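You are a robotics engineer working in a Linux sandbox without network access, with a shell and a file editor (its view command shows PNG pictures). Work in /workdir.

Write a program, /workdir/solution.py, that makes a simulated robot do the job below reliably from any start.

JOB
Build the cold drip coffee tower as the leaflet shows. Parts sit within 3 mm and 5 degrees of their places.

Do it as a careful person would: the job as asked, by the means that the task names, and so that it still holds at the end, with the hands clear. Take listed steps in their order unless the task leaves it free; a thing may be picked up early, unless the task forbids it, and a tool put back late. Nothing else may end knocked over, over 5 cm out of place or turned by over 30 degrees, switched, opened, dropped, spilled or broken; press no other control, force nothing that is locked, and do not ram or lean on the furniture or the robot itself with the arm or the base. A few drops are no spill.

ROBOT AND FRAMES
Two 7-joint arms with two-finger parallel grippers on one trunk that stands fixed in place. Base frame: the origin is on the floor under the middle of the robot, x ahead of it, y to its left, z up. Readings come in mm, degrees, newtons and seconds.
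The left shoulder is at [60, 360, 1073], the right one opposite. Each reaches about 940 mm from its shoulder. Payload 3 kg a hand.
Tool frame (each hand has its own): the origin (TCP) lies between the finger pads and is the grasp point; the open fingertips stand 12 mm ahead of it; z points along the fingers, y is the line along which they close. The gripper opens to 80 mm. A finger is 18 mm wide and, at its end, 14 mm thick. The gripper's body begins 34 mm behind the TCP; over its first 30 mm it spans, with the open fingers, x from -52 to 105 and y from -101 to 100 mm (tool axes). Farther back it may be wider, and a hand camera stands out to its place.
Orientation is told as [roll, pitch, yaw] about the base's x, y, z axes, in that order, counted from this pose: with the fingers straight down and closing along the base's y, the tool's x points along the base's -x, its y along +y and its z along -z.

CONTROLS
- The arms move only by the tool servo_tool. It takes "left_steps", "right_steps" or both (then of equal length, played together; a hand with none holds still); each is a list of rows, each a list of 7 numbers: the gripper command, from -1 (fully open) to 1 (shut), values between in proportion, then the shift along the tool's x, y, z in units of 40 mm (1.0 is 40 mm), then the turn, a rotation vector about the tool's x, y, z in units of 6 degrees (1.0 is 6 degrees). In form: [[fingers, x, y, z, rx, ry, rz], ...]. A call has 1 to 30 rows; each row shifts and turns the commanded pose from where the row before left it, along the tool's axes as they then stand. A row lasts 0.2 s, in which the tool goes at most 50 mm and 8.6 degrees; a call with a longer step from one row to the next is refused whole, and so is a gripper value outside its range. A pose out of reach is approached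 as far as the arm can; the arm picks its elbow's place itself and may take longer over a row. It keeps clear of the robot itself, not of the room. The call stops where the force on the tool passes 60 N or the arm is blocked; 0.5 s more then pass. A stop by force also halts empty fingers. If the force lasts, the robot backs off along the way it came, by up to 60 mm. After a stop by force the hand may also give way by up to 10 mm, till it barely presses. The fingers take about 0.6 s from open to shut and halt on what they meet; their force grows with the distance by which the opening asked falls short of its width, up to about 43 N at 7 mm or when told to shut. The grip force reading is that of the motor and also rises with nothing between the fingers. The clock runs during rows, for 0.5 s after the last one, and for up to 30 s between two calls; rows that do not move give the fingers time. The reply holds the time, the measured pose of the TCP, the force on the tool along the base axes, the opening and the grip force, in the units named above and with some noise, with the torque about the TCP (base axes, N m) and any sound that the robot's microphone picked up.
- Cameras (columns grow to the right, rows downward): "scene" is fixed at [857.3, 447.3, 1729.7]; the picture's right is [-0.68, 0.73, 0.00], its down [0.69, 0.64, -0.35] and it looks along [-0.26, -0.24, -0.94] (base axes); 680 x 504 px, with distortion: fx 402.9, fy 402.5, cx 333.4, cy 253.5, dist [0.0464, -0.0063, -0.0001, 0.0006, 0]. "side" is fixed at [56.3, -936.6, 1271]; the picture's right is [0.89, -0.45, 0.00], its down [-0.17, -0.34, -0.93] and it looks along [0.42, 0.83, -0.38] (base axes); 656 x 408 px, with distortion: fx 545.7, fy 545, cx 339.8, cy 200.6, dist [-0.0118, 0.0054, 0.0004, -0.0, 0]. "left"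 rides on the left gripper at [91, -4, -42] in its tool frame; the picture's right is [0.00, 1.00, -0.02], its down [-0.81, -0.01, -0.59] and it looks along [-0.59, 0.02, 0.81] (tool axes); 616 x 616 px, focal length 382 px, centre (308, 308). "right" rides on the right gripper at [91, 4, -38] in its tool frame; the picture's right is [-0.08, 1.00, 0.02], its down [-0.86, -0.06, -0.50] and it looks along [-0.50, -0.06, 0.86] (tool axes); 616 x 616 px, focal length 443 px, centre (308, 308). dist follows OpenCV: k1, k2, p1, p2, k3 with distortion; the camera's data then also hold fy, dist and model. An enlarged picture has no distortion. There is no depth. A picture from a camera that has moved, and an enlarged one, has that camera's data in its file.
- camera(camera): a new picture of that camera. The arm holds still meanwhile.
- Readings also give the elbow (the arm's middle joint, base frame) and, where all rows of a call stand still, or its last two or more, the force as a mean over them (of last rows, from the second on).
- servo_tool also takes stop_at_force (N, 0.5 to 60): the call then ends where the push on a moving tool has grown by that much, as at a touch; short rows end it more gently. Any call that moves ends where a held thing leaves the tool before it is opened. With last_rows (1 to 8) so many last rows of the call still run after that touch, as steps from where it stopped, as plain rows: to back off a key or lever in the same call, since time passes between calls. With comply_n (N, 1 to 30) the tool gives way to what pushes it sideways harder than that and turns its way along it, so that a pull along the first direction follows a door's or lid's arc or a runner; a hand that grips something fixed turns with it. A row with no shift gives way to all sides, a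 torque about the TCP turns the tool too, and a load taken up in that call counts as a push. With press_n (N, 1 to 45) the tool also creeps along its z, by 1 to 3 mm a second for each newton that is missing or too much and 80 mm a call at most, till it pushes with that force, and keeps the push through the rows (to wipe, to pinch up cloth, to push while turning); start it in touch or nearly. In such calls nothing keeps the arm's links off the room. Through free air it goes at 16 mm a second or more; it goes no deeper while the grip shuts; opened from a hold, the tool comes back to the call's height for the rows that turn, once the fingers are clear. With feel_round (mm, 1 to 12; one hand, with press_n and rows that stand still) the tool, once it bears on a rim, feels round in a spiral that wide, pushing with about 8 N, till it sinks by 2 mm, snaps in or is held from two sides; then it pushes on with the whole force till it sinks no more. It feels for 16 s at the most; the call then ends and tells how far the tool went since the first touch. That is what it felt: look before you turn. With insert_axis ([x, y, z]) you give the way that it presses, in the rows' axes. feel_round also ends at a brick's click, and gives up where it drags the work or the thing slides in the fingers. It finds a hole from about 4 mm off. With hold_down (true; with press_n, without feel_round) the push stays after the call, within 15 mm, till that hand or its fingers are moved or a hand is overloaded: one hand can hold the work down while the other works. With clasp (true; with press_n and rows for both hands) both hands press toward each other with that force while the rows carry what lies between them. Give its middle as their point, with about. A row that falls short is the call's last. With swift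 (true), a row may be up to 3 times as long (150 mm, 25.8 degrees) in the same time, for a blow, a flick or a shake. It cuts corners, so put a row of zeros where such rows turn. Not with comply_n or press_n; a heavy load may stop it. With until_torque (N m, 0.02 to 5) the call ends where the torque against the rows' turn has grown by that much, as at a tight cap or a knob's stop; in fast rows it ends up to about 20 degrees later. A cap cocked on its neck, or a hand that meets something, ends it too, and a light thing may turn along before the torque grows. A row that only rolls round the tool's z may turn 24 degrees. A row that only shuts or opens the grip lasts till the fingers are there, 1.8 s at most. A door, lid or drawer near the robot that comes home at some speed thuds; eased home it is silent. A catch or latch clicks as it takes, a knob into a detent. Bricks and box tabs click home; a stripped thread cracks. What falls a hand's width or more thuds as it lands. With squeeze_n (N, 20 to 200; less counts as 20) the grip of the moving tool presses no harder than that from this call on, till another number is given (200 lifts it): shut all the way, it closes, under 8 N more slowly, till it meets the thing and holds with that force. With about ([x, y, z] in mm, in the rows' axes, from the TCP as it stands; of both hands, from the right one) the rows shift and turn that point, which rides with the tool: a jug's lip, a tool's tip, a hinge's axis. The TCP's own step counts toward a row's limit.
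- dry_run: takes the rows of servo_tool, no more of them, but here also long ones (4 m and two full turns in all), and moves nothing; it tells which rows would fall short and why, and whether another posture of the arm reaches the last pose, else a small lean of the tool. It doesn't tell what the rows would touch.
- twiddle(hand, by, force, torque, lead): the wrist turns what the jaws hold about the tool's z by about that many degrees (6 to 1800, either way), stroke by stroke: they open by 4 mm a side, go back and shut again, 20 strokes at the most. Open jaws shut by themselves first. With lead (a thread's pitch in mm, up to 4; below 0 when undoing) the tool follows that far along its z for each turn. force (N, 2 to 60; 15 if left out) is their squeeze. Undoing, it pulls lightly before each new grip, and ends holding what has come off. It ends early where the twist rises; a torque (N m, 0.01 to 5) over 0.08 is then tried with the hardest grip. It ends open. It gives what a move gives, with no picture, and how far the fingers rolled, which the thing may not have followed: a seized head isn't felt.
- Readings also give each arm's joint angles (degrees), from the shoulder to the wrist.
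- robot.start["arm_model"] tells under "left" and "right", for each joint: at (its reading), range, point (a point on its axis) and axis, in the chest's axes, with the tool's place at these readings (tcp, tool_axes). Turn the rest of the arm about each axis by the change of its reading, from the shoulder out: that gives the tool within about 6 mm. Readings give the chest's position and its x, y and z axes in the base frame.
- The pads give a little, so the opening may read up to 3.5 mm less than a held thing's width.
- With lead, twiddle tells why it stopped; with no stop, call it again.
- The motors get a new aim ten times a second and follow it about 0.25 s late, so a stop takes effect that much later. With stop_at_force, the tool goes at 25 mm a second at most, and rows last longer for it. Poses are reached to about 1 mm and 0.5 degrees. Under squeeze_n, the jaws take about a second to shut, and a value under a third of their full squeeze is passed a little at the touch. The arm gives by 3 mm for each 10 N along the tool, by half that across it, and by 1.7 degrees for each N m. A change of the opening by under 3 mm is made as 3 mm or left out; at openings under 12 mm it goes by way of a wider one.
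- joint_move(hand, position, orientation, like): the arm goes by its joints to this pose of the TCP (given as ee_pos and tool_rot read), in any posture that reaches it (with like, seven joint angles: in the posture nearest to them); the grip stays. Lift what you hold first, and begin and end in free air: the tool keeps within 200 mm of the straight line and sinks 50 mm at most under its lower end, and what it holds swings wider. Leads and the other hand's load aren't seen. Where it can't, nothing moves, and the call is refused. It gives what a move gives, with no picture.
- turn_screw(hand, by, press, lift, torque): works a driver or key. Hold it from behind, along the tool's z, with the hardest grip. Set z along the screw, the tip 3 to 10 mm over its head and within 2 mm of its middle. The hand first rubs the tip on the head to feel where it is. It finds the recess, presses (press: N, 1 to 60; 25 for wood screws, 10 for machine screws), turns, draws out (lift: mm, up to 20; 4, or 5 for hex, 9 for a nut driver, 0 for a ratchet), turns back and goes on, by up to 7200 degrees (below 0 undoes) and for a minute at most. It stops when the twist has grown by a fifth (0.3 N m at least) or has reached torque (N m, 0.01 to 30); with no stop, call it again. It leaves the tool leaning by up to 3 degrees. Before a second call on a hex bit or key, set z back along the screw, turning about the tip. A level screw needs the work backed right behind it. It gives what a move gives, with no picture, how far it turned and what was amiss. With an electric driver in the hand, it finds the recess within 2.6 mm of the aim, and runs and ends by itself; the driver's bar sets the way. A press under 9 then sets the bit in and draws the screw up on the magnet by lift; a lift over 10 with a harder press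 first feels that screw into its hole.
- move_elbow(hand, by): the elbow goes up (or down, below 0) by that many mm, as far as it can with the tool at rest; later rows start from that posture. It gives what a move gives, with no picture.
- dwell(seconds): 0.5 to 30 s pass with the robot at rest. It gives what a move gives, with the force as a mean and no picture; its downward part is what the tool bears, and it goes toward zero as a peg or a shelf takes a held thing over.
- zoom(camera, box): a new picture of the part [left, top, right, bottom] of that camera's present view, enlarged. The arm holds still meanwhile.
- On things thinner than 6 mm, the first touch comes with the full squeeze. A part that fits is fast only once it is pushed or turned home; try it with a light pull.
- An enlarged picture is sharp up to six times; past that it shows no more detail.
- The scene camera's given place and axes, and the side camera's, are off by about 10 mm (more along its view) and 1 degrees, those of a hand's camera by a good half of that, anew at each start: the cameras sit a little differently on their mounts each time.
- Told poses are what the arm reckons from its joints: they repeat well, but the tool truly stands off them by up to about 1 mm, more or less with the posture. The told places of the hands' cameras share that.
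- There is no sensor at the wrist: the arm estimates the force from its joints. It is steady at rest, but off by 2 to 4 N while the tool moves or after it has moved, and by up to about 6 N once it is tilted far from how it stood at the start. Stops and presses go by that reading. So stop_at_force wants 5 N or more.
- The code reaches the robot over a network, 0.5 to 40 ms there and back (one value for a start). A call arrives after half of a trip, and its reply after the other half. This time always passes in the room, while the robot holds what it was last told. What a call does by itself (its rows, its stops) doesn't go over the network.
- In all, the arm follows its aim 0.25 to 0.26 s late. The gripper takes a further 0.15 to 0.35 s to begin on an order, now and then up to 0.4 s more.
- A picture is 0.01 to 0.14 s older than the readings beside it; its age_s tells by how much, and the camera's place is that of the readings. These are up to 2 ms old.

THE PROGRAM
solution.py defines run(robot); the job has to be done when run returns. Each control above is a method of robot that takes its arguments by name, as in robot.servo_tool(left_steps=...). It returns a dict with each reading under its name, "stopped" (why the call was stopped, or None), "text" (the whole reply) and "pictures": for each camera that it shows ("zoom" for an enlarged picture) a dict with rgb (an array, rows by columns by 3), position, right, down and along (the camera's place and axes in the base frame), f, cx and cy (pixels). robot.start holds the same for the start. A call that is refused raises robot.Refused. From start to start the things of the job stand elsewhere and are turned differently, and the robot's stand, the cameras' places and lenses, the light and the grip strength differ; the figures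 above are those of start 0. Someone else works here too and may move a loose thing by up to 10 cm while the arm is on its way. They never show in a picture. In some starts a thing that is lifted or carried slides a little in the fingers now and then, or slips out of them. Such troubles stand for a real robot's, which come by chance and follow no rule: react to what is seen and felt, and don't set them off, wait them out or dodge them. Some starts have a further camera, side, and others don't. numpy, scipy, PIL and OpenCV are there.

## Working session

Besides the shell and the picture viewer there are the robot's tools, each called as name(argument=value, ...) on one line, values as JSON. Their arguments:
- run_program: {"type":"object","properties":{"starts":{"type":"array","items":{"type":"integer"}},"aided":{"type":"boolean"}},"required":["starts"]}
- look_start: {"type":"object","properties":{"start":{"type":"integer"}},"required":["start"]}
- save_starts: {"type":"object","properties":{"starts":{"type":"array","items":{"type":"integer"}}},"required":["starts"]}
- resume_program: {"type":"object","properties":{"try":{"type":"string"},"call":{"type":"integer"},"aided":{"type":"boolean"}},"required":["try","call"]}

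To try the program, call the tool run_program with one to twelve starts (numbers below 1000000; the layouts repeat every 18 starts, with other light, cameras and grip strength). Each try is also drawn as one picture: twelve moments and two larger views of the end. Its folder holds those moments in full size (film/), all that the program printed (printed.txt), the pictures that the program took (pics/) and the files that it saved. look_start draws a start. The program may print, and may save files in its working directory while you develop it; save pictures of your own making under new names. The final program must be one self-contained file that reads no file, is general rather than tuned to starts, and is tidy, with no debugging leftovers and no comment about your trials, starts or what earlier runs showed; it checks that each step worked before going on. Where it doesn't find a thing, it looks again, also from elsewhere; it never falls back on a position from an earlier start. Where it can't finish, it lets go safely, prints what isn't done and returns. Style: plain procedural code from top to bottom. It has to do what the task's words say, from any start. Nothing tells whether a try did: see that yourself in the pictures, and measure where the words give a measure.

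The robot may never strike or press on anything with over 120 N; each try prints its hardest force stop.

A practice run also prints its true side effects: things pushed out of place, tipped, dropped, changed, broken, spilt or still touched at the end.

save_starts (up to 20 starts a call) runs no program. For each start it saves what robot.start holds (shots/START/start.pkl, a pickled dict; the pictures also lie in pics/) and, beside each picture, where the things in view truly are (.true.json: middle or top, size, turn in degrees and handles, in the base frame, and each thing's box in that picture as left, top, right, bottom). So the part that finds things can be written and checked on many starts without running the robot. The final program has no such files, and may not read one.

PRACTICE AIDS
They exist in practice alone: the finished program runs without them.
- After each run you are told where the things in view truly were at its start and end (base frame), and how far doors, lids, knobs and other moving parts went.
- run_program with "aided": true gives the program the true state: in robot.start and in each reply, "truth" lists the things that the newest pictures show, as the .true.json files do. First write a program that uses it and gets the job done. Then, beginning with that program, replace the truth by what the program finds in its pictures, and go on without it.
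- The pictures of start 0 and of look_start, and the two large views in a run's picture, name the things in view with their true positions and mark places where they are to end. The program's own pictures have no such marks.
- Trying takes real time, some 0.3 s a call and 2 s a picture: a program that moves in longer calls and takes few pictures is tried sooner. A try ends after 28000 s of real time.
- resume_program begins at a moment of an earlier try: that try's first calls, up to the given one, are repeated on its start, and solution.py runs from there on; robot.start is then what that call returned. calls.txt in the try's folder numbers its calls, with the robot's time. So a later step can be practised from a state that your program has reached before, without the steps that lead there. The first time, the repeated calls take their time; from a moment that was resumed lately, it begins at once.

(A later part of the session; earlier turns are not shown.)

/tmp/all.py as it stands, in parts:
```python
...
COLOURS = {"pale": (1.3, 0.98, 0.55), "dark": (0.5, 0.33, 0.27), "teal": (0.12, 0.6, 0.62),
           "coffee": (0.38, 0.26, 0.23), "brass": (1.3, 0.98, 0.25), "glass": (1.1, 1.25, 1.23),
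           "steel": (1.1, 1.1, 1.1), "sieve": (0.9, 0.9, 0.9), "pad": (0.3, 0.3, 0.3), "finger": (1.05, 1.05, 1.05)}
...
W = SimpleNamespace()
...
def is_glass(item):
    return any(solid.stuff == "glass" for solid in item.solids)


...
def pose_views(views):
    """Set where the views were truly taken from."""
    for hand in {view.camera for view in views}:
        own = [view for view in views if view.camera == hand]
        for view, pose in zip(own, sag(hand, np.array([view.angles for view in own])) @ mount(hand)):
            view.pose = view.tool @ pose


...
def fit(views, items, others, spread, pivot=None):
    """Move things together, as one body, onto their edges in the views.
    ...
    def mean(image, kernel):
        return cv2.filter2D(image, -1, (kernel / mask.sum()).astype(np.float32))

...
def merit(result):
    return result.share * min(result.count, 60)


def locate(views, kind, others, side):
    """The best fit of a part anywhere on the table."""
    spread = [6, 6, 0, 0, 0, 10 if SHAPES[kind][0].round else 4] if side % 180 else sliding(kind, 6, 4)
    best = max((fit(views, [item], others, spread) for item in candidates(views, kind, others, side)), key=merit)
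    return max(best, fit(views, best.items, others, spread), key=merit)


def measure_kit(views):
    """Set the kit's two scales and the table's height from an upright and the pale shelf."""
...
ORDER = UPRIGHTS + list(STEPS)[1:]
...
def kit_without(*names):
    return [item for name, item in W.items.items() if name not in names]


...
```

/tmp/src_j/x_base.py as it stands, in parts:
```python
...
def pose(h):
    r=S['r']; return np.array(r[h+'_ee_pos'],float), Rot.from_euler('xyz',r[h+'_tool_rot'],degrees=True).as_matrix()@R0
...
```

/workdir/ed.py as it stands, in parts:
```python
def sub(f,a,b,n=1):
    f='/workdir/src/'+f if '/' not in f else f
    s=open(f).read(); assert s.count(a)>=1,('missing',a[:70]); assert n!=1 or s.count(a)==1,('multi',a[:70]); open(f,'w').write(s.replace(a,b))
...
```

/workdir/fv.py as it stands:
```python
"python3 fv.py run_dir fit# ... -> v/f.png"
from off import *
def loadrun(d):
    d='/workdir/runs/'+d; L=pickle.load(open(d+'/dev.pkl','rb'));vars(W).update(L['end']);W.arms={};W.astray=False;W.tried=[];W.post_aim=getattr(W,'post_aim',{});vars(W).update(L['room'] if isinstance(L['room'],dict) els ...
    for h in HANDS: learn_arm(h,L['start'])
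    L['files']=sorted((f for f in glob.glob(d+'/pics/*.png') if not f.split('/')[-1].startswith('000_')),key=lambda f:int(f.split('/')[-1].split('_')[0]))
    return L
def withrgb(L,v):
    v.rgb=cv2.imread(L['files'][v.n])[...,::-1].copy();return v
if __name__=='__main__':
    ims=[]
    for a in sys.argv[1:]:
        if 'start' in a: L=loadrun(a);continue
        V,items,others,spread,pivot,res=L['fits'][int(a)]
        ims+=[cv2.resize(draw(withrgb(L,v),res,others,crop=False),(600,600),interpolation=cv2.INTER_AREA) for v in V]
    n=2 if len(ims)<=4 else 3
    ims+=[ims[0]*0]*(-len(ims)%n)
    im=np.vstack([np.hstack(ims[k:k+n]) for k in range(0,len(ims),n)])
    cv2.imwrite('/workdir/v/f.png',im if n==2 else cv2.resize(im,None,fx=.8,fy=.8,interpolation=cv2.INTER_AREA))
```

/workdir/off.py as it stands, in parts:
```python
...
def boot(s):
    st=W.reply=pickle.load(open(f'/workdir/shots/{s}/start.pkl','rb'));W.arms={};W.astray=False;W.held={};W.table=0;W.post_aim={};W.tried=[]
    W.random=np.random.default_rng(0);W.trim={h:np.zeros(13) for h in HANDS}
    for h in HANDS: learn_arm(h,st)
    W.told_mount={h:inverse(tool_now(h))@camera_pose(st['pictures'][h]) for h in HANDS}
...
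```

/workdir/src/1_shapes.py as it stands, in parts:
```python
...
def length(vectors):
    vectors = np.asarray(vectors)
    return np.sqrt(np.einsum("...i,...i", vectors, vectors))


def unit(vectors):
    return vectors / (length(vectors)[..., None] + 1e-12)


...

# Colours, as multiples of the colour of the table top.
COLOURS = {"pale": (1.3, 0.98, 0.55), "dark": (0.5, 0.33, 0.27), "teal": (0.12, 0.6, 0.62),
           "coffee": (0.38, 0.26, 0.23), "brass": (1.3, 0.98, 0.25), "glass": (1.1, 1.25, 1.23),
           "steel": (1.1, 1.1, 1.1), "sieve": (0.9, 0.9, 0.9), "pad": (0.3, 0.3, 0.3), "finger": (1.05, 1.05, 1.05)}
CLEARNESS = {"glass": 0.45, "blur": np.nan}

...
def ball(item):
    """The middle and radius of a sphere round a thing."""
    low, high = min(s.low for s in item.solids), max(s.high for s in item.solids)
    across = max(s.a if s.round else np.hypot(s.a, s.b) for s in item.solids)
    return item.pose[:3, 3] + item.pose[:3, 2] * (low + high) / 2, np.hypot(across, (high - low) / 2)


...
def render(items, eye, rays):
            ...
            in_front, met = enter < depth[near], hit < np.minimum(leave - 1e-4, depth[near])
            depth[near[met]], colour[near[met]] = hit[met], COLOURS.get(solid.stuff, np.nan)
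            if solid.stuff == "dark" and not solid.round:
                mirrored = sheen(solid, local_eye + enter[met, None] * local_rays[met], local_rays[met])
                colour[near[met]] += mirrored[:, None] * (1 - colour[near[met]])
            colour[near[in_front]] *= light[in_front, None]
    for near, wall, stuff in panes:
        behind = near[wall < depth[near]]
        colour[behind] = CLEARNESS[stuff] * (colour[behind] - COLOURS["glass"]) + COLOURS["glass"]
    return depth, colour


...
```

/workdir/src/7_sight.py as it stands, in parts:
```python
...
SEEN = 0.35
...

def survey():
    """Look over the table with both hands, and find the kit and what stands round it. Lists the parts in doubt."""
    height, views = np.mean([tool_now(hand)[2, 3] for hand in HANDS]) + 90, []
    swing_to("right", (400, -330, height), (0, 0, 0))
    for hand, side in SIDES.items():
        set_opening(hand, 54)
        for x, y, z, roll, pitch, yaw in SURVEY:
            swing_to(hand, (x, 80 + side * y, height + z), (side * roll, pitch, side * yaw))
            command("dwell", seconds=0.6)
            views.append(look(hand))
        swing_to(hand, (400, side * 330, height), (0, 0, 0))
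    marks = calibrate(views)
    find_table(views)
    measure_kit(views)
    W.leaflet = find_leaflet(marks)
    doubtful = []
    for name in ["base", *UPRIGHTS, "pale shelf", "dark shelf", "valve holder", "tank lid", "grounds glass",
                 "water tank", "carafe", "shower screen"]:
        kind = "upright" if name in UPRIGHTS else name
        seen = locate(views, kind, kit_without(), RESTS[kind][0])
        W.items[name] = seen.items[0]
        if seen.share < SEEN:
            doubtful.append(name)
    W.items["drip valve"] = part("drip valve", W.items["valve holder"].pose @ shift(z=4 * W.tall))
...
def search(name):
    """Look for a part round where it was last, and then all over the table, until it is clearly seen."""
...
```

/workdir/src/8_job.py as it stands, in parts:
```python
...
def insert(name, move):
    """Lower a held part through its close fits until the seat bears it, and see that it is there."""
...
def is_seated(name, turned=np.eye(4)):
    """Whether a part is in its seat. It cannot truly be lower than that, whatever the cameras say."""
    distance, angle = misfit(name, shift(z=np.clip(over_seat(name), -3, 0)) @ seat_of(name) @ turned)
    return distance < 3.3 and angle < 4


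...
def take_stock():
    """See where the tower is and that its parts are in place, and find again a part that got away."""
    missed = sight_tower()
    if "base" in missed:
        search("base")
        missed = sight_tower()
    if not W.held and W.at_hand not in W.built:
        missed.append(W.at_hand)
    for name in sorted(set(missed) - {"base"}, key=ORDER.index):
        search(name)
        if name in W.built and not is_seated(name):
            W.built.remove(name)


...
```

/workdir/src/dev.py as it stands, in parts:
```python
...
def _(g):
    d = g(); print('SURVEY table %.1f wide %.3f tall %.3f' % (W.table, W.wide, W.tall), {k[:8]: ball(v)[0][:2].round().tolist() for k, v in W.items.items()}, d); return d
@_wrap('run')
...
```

```bash
cd /workdir && export OMP_NUM_THREADS=1; grep -n "Setback\|MISSED\|LIKELIEST" runs/041_start173/dev.txt | cut -c1-170 | sed -n 25,48p; grep -n "Setback\|^P\|^L" runs/041_start173/dev.txt | cut -c1-100 | tail -22; for d in runs/03[2-8]* runs/041*; do echo $(grep "locate water tank\|locate carafe\|locate grounds" $d/dev.txt | head -3 | awk '{print $(NF-1)}') ${d##*/}; done | awk 'NF==4' | sort -k2 | head -12; sed -n 50,51p runs/041_start173/dev.txt;  python3 fv.py 041_start173 $(sed -n 51p runs/041_start173/dev.txt | sed 's/.*fit#\([0-9]*\).*/\1/')
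```

```text
948:   LIKELIEST#21 shower screen ['s138', 'r139', 'r140'] sh 0.92 n 239 [726.  -59.4 788.5] lean 1 ([726.0, -59.0, 787.0], 0)
1098:Setback: the water tank slipped out of the fingers
1132:   check grounds glass 0.26 230 MISSED
1157:   LIKELIEST#22 grounds glass ['s177', 'l178'] sh 0.39 n 175 [803.9 354.2 799.5] lean 89 ([779.0, 149.0, 916.0], 0)
1177:   LIKELIEST#23 grounds glass ['s177', 'l178', 'l179'] sh 0.37 n 380 [804.3 354.4 801.9] lean 89 ([779.0, 149.0, 916.0], 0)
1204:   LIKELIEST#24 grounds glass ['s177', 'l178', 'l179', 'l180'] sh 0.35 n 406 [804.3 354.4 801.9] lean 89 ([779.0, 149.0, 916.0], 0)
1230:   LIKELIEST#25 grounds glass ['s177', 'l180', 'l181'] sh 0.35 n 297 [804.3 355.3 803. ] lean 88 ([779.0, 149.0, 916.0], 0)
1253:   LIKELIEST#26 grounds glass ['s177', 'l180', 'l181', 'l182'] sh 0.32 n 439 [804.8 355.7 803.2] lean 88 ([779.0, 149.0, 916.0], 0)
1275:   LIKELIEST#27 grounds glass ['s177', 'l182', 'l183'] sh 0.35 n 100 [778.8 149.  917.3] lean 2 ([779.0, 149.0, 916.0], 0)
1300:   LIKELIEST#28 grounds glass ['s177', 'l182', 'l183', 'l184'] sh 0.29 n 356 [778.9 148.8 917. ] lean 0 ([779.0, 149.0, 916.0], 0)
1325:   LIKELIEST#29 grounds glass ['s177', 'l184', 'l185'] sh 0.27 n 359 [807.  357.9 799.4] lean 89 ([779.0, 149.0, 916.0], 0)
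1344:   LIKELIEST#30 grounds glass ['s177', 'l184', 'l185', 'l186'] sh 0.28 n 539 [804.9 356.  802.6] lean 88 ([779.0, 149.0, 916.0], 0)
1366:   LIKELIEST#31 grounds glass ['s177', 'l186', 'l187'] sh 0.33 n 456 [805.7 356.1 805.4] lean 87 ([779.0, 149.0, 916.0], 0)
1388:   LIKELIEST#32 grounds glass ['s177', 'l186', 'l187', 'l188'] sh 0.31 n 651 [804.  355.6 803.8] lean 89 ([779.0, 149.0, 916.0], 0)
1410:   LIKELIEST#33 grounds glass ['s177', 'l188', 'l189'] sh 0.33 n 479 [804.3 355.7 803.8] lean 88 ([779.0, 149.0, 916.0], 0)
1433:   LIKELIEST#34 grounds glass ['s177', 'l188', 'l189', 'l190'] sh 0.40 n 122 [781.3 147.8 917.9] lean 1 ([779.0, 149.0, 916.0], 0)
1456:   LIKELIEST#35 grounds glass ['s177', 'l190', 'l191'] sh 0.32 n 295 [801.9 352.6 802. ] lean 90 ([779.0, 149.0, 916.0], 0)
1457:Setback: the grounds glass is nowhere to be seen
1489:   check grounds glass 0.24 231 MISSED
1514:   LIKELIEST#36 grounds glass ['s195', 'l196'] sh 0.35 n 182 [780.  148.1 916.9] lean 2 ([779.0, 149.0, 916.0], 0)
1537:   LIKELIEST#37 grounds glass ['s195', 'l196', 'l197'] sh 0.25 n 211 [770.6 383.8 799.4] lean 90 ([779.0, 149.0, 916.0], 0)
1559:   LIKELIEST#38 grounds glass ['s195', 'l196', 'l197', 'l198'] sh 0.31 n 234 [770.6 383.9 800.1] lean 90 ([779.0, 149.0, 916.0], 0)
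1580:   LIKELIEST#39 grounds glass ['s195', 'l198', 'l199'] sh 0.33 n 169 [781.  148.9 916.4] lean 2 ([779.0, 149.0, 916.0], 0)
1601:   LIKELIEST#40 grounds glass ['s195', 'l198', 'l199', 'l200'] sh 0.25 n 358 [769.6 382.6 800.1] lean 90 ([779.0, 149.0, 916.0], 0)
711:PLACE shower screen l[0,0,31 t15 ^ w6]4.0 t 749.8 state 14 call 427
713:Setback: the shower screen slipped out of the fingers
796:Setback: no free way was found for the shower screen
860:PICK shower screen l[-1,0,32 t30 v w6]4.9 t 849.5 state 15 call 489
885:Setback: the fingers missed the shower screen
954:PICK shower screen l[0,0,31 t15 v w6]2.5 t 920.6 state 16 call 534
968:PLACE shower screen l[0,0,31 t15 v w6]3.9 t 943.4 state 17 call 547
1021:PICK dark shelf l[0,-22,15 t15 ^ w8]2.0 t 980.0 state 18 call 585
1033:PLACE dark shelf l[0,-22,15 t15 ^ w8]1.7 t 999.4 state 19 call 596
1076:PICK water tank l[-1,0,71 t30 v w55]0.5 t 1030.8 state 20 call 623
1095:PLACE water tank l[-1,0,71 t30 v w55]0.2 t 1050.2 state 21 call 633
1098:Setback: the water tank slipped out of the fingers
1457:Setback: the grounds glass is nowhere to be seen
1798:Setback: the grounds glass is nowhere to be seen
2143:Setback: the grounds glass is nowhere to be seen
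2483:Setback: the grounds glass is nowhere to be seen
2695:PICK water tank l[-3,0,69 t90 v w55]1.8 t 2014.0 state 22 call 1083
2714:PLACE water tank l[-3,0,69 t90 v w55]1.3 t 2037.0 state 23 call 1093
2770:PICK drip valve l[-1,0,110 t30 v w10]0.4 t 2073.0 state 24 call 1127
2783:PLACE drip valve l[-1,0,110 t30 v w10]0.9 t 2095.0 state 25 call 1139
2856:PICK tank lid l[2,0,21 t45 ^ w55]3.1 t 2139.4 state 26 call 1180
2869:PLACE tank lid l[2,0,21 t45 ^ w55]1.7 t 2159.4 state 27 call 1192
0.54 0.34 0.64 041_start173
0.69 0.44 0.52 038_start170
0.61 0.50 0.59 041_start189
0.67 0.52 0.54 038_start164
0.71 0.53 0.64 033_start119
0.76 0.53 0.75 041_start191
0.65 0.54 0.41 033_start132
0.70 0.54 0.55 035_start146
0.79 0.54 0.65 041_start188
0.72 0.55 0.39 038_start159
0.70 0.59 0.54 035_start152
0.63 0.60 0.45 034_start136
   fit#22 water tank ['s15', 'r16', 'r17'] sh 0.37 n 572 [ 0. -0.  0. -0.  0.  0.]
   fit#23 water tank ['s15', 'r16', 'r17'] sh 0.37 n 571 [ 0.1 -0.   0.2  0.2  0.2  0. ]
```

View /workdir/v/f.png

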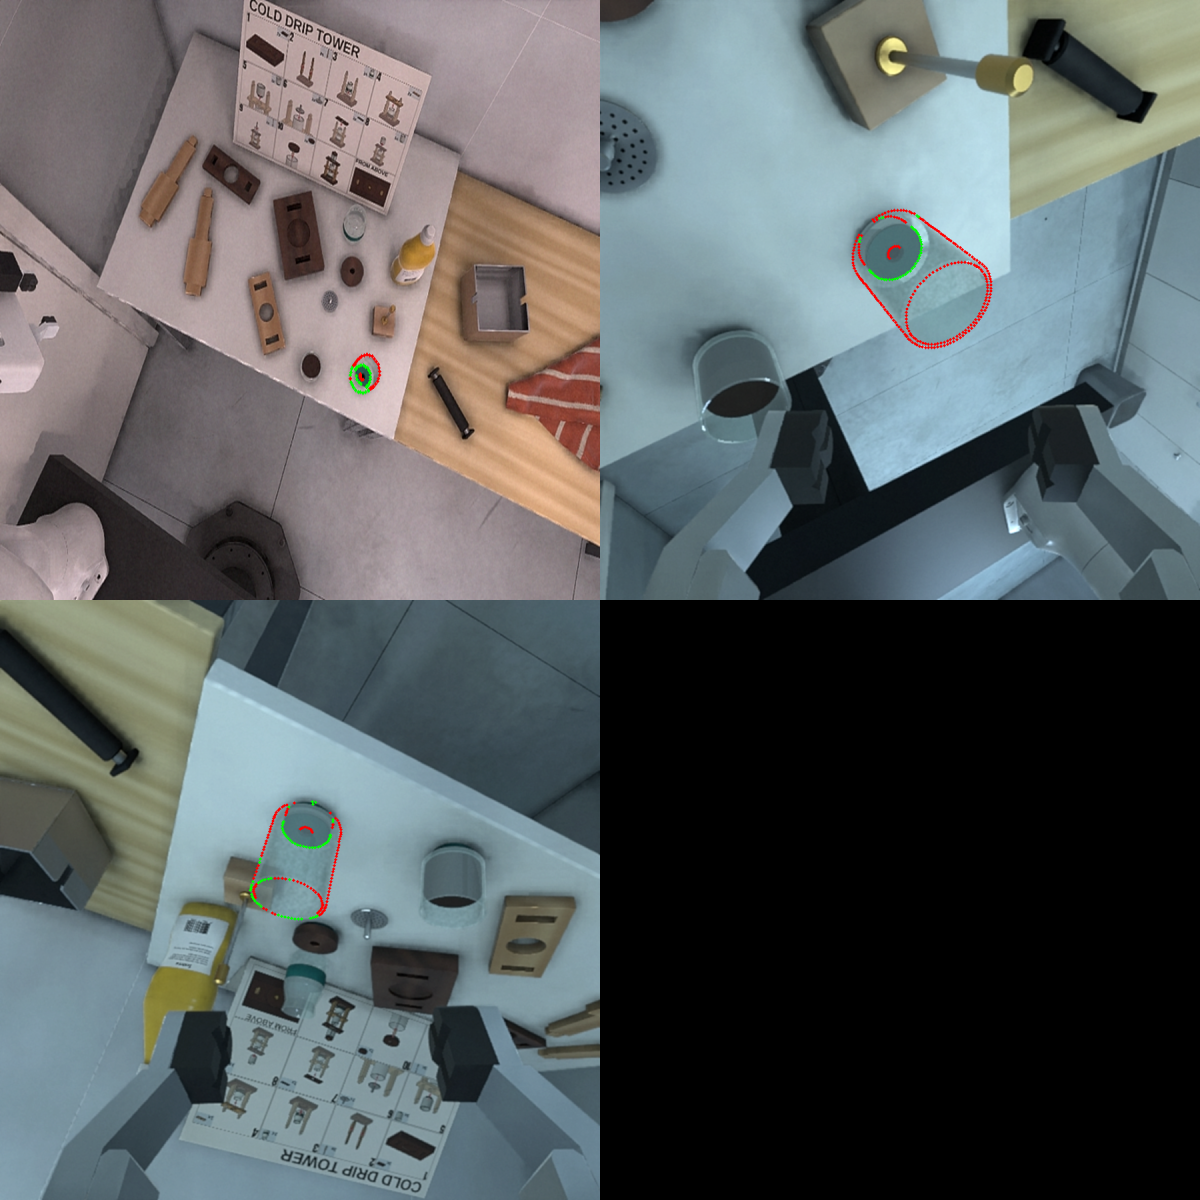

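```bash
cd /workdir && export OMP_NUM_THREADS=1; cat > t24.py <<'E'
"glass tint per start"
from fv import *
G=[(1.1,1.25,1.23),(1.0,1.12,1.1),(.9,1.0,.98),(.8,.9,.88),(.75,.8,.78)]
for d in sys.argv[1:]:
    L=loadrun(d);st=L['states'][0][3];vars(W).update(st)
    V=[withrgb(L,v) for v in L['views'][:12]]
    for v in V: v.blinds=v.blinds
    pose_views(V)
    later=[f for f in L['fits'] if len(f[1])==1 and is_glass(f[1][0]) and len(f[0])==1]
    later=[later[k] for k in np.linspace(0,len(later)-1,min(45,len(later))).astype(int)]
    for f in later: withrgb(L,f[0][0])
    print(d)
    for g in G:
        COLOURS['glass']=g
        a=[fit(V,[W.items[n]],kit_without(n),[.3,.3,0,0,0,0]).share for n in ('water tank','carafe','grounds glass')]
        R={}
        for vs,items,others,spread,pivot,res in later:
            r=fit(vs,res,others,[.5]*6);R.setdefault(items[0].kind,[]).append((r.share,r.count+1e-6))
        print('  ',g,'survey',np.array(a),'later',np.array([np.average(np.array(R[n])[:,0],weights=np.array(R[n])[:,1]) for n in ('water tank','carafe','grounds glass')]),flush=True)
E
(python3 t24.py 041_start173 041_start189 038_start164 041_start183 > /tmp/a.txt & python3 t24.py 038_start170 038_start159 041_start187 041_start192 > /tmp/b.txt; wait); cat /tmp/a.txt /tmp/b.txt
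```

```text
041_start173
   (1.1, 1.25, 1.23) survey [0.35 0.64 0.54] later [0.45 0.57 0.49]
   (1.0, 1.12, 1.1) survey [0.44 0.64 0.59] later [0.42 0.59 0.52]
   (0.9, 1.0, 0.98) survey [0.64 0.62 0.71] later [0.53 0.65 0.6 ]
   (0.8, 0.9, 0.88) survey [0.66 0.62 0.69] later [0.55 0.65 0.59]
   (0.75, 0.8, 0.78) survey [0.62 0.6  0.68] later [0.55 0.65 0.59]
041_start189
   (1.1, 1.25, 1.23) survey [0.51 0.6  0.61] later [0.67 0.53 0.72]
   (1.0, 1.12, 1.1) survey [0.64 0.62 0.63] later [0.8  0.6  0.71]
   (0.9, 1.0, 0.98) survey [0.81 0.65 0.77] later [0.91 0.77 0.78]
   (0.8, 0.9, 0.88) survey [0.78 0.66 0.82] later [0.91 0.77 0.75]
   (0.75, 0.8, 0.78) survey [0.74 0.64 0.75] later [0.9  0.68 0.75]
038_start164
   (1.1, 1.25, 1.23) survey [0.51 0.53 0.68] later [0.67 0.71 0.7 ]
   (1.0, 1.12, 1.1) survey [0.63 0.56 0.68] later [0.74 0.71 0.68]
   (0.9, 1.0, 0.98) survey [0.79 0.58 0.81] later [0.9  0.71 0.72]
   (0.8, 0.9, 0.88) survey [0.76 0.61 0.82] later [0.87 0.69 0.72]
   (0.75, 0.8, 0.78) survey [0.67 0.64 0.76] later [0.85 0.66 0.7 ]
041_start183
   (1.1, 1.25, 1.23) survey [0.78 0.47 0.81] later [0.83 0.67 0.77]
   (1.0, 1.12, 1.1) survey [0.77 0.5  0.78] later [0.82 0.63 0.73]
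   (0.9, 1.0, 0.98) survey [0.78 0.52 0.78] later [0.84 0.66 0.76]
   (0.8, 0.9, 0.88) survey [0.68 0.52 0.73] later [0.8  0.6  0.73]
   (0.75, 0.8, 0.78) survey [0.64 0.5  0.66] later [0.77 0.55 0.69]
038_start170
   (1.1, 1.25, 1.23) survey [0.44 0.52 0.69] later [0.44 0.66 0.56]
   (1.0, 1.12, 1.1) survey [0.51 0.52 0.66] later [0.41 0.63 0.59]
   (0.9, 1.0, 0.98) survey [0.68 0.5  0.75] later [0.47 0.58 0.67]
   (0.8, 0.9, 0.88) survey [0.68 0.52 0.74] later [0.49 0.5  0.66]
   (0.75, 0.8, 0.78) survey [0.66 0.53 0.68] later [0.5  0.51 0.66]
038_start159
   (1.1, 1.25, 1.23) survey [0.55 0.39 0.72] later [0.56 0.65 0.68]
   (1.0, 1.12, 1.1) survey [0.56 0.43 0.69] later [0.54 0.65 0.66]
   (0.9, 1.0, 0.98) survey [0.61 0.48 0.77] later [0.63 0.65 0.68]
   (0.8, 0.9, 0.88) survey [0.55 0.5  0.76] later [0.62 0.61 0.66]
   (0.75, 0.8, 0.78) survey [0.48 0.48 0.69] later [0.62 0.56 0.67]
041_start187
   (1.1, 1.25, 1.23) survey [0.71 0.59 0.88] later [0.77 0.71 0.78]
   (1.0, 1.12, 1.1) survey [0.62 0.58 0.73] later [0.75 0.69 0.72]
   (0.9, 1.0, 0.98) survey [0.56 0.59 0.67] later [0.74 0.69 0.73]
   (0.8, 0.9, 0.88) survey [0.48 0.57 0.6 ] later [0.68 0.67 0.69]
   (0.75, 0.8, 0.78) survey [0.44 0.54 0.57] later [0.62 0.66 0.68]
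041_start192
   (1.1, 1.25, 1.23) survey [0.72 0.74 0.75] later [0.71 0.82 0.77]
   (1.0, 1.12, 1.1) survey [0.77 0.77 0.76] later [0.72 0.82 0.77]
   (0.9, 1.0, 0.98) survey [0.79 0.78 0.86] later [0.74 0.84 0.79]
   (0.8, 0.9, 0.88) survey [0.72 0.77 0.81] later [0.71 0.78 0.76]
   (0.75, 0.8, 0.78) survey [0.64 0.74 0.73] later [0.66 0.76 0.73]
```

```bash
cd /workdir && export OMP_NUM_THREADS=1; cat > /tmp/e.py <<'E'
import sys; sys.path.insert(0,'/workdir')
from ed import *
sub('1_shapes.py','''# Colours, as multiples of the colour of the table top.''','''# Colours, as multiples of the colour of the table top. Which tint the glass has depends on the light.''')
sub('1_shapes.py','''"brass": (1.3, 0.98, 0.25), "glass": (1.1, 1.25, 1.23),
           "steel": (1.1, 1.1, 1.1), "sieve": (0.9, 0.9, 0.9), "pad": (0.3, 0.3, 0.3), "finger": (1.05, 1.05, 1.05)}
''','''"brass": (1.3, 0.98, 0.25), "steel": (1.1, 1.1, 1.1),
           "sieve": (0.9, 0.9, 0.9), "pad": (0.3, 0.3, 0.3), "finger": (1.05, 1.05, 1.05)}
GLASS_TINTS = [(0.92, 1.03, 1.01), (0.83, 0.93, 0.91), (1.1, 1.25, 1.23)]
''')
sub('1_shapes.py','''(colour[behind] - COLOURS["glass"]) + COLOURS["glass"]''','''(colour[behind] - W.glass) + W.glass''')
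sub('7_sight.py','''def survey():''','''def match_glass(views):
    """Set the tint of the glass to the one with which the views show the water tank best."""
    merits = []
    for tint in GLASS_TINTS:
        W.glass = tint
        merits.append(merit(locate(views, "water tank", [], 0)))
    W.glass = GLASS_TINTS[np.argmax(merits)]


def survey():''')
sub('7_sight.py','''    measure_kit(views)
''','''    measure_kit(views)
    match_glass(views)
''')
sub('8_job.py','''        missed.append(W.at_hand)
    for name in sorted(set(missed) - {"base"}, key=ORDER.index):
        search(name)
        if name in W.built and not is_seated(name):''','''        search(W.at_hand)
    for name in sorted(set(missed) - {"base"}, key=ORDER.index):
        search(name)
        if not is_seated(name):''')
sub('dev.py',"% (W.table, W.wide, W.tall), {","% (W.table, W.wide, W.tall), W.glass, {")
sub('/workdir/fv.py',"W.astray=False;","W.astray=False;W.glass=L['end'].get('glass',GLASS_TINTS[2]);")
sub('/workdir/off.py',"W.astray=False;","W.astray=False;W.glass=GLASS_TINTS[2];")
E
python3 /tmp/e.py; ./build.sh; cat > t25.py <<'E'
"accuracy of glass fits, old tint against the chosen one"
from fv import *
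for d in sys.argv[1:]:
    L=loadrun(d);st=L['states'][0][3];vars(W).update(st)
    V=[withrgb(L,v) for v in L['views'][:12]];pose_views(V)
    t=time.time();match_glass(V);g=W.glass;t=time.time()-t
    loc=[]
    for n in ('grounds glass','water tank','carafe'):
        r=locate(V,n,[W.items[k] for k in list(W.items)[:list(W.items).index(n)]],0);loc+=[r.share,length(ball(r.items[0])[0]-ball(W.items[n])[0])]
    later=[f for f in L['fits'] if len(f[1])==1 and is_glass(f[1][0]) and len(f[0])==1 and f[3][0]>1.5]
    for f in later: withrgb(L,f[0][0])
    E=[]
    for vs,items,others,spread,pivot,res in later:
        T=[x for x in L['truths'].get(vs[0].n,[]) if items[0].kind in x['name']]
        if not T: continue
        e=[]
        for W.glass in (GLASS_TINTS[2],g):
            r=fit(vs,items,others,spread,pivot);x=ball(r.items[0])[0]-T[0]['centre'];ray=unit(ball(items[0])[0]-vs[0].pose[:3,3]);e+=[length(x-ray*(x@ray)),abs(x@ray),r.share]
        if r.count>40: E.append(e)
    E=np.array(E);print(d,g,'%.1fs'%t,np.array(loc),len(E),'old/new across,along,share',E[:,:3].mean(0),E[:,3:].mean(0),'low',(E[:,2]<SEEN).sum(),(E[:,5]<SEEN).sum(),'max',E[:,[0,3]].max(0),flush=True)
E
(python3 t25.py 041_start1{73,89,83,84,85,86} 038_start1{64,61,62} > /tmp/a.txt & python3 t25.py 038_start1{70,59,63,65,66} 041_start1{87,92,88,90} > /tmp/b.txt; wait); cat /tmp/a.txt /tmp/b.txt
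```

```text
2233 solution.py
041_start173 (0.83, 0.93, 0.91) 2.9s [0.7  0.05 0.65 1.03 0.63 0.17] 90 old/new across,along,share [1.51 1.24 0.52] [1.44 1.25 0.63] low 13 2 max [2.8  2.81]
041_start189 (0.92, 1.03, 1.01) 2.8s [0.73 0.05 0.79 0.33 0.64 0.34] 52 old/new across,along,share [0.89 1.34 0.57] [0.88 1.21 0.81] low 5 0 max [1.5  1.48]
041_start183 (0.92, 1.03, 1.01) 2.8s [0.79 0.02 0.75 0.17 0.52 0.15] 41 old/new across,along,share [0.72 0.76 0.79] [0.74 0.8  0.82] low 0 1 max [2.61 2.7 ]
041_start184 (1.1, 1.25, 1.23) 2.8s [0.81 0.   0.72 0.01 0.35 3.47] 43 old/new across,along,share [2.05 1.32 0.69] [2.06 1.31 0.69] low 0 0 max [3.68 3.7 ]
041_start185 (0.92, 1.03, 1.01) 2.9s [0.74 0.14 0.78 0.11 0.55 0.61] 46 old/new across,along,share [1.01 0.88 0.74] [1.08 0.85 0.76] low 1 1 max [3.66 3.57]
041_start186 (0.92, 1.03, 1.01) 2.9s [0.75 0.11 0.78 0.11 0.61 0.13] 44 old/new across,along,share [0.96 1.18 0.67] [0.95 1.15 0.7 ] low 0 0 max [2.9  2.61]
038_start164 (0.92, 1.03, 1.01) 2.8s [0.78 0.01 0.79 0.22 0.58 0.05] 38 old/new across,along,share [1.03 1.5  0.72] [1.03 1.47 0.81] low 0 0 max [2.99 3.  ]
038_start161 (0.92, 1.03, 1.01) 2.9s [0.74 0.11 0.77 0.25 0.63 0.07] 39 old/new across,along,share [1.59 0.81 0.71] [1.63 0.81 0.72] low 0 0 max [4.48 4.44]
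038_start162 (1.1, 1.25, 1.23) 3.0s [0.89 0.   0.76 0.   0.65 0.  ] 31 old/new across,along,share [0.88 0.94 0.77] [0.88 0.94 0.77] low 0 0 max [2.24 2.24]
038_start170 (0.83, 0.93, 0.91) 3.0s [0.75 0.18 0.68 0.05 0.52 0.15] 67 old/new across,along,share [1.49 1.75 0.54] [1.61 1.64 0.53] low 16 17 max [4.94 7.46]
038_start159 (0.92, 1.03, 1.01) 3.0s [0.76 0.06 0.6  0.15 0.48 0.07] 38 old/new across,along,share [0.97 0.97 0.61] [0.98 1.02 0.63] low 0 0 max [3.   2.76]
038_start163 (0.92, 1.03, 1.01) 2.7s [0.76 0.05 0.7  0.11 0.6  0.08] 39 old/new across,along,share [0.97 0.95 0.8 ] [0.99 0.93 0.77] low 0 0 max [3.13 3.2 ]
038_start165 (1.1, 1.25, 1.23) 2.9s [0.85 0.   0.71 0.   0.55 0.19] 45 old/new across,along,share [0.97 0.68 0.72] [0.96 0.67 0.72] low 1 1 max [1.67 1.67]
038_start166 (1.1, 1.25, 1.23) 2.9s [0.84 0.   0.66 0.01 0.35 3.86] 64 old/new across,along,share [10.05  5.79  0.52] [9.87 5.72 0.52] low 16 15 max [49.88 52.15]
041_start187 (1.1, 1.25, 1.23) 2.7s [0.88 0.02 0.7  0.   0.59 0.01] 37 old/new across,along,share [1.27 1.08 0.75] [1.28 1.09 0.75] low 0 0 max [3.31 3.23]
041_start192 (0.92, 1.03, 1.01) 2.7s [0.86 0.18 0.81 0.25 0.79 0.09] 33 old/new across,along,share [1.62 1.01 0.73] [1.63 1.06 0.75] low 3 2 max [3.77 3.67]
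041_start188 (0.92, 1.03, 1.01) 2.8s [0.8  0.22 0.75 0.07 0.68 0.77] 41 old/new across,along,share [0.73 0.94 0.67] [0.75 0.76 0.69] low 0 0 max [2.87 2.89]
041_start190 (1.1, 1.25, 1.23) 2.8s [0.82 0.   0.76 0.01 0.67 0.02] 33 old/new across,along,share [1.45 0.94 0.81] [1.43 0.98 0.82] low 0 0 max [3.61 3.61]
```

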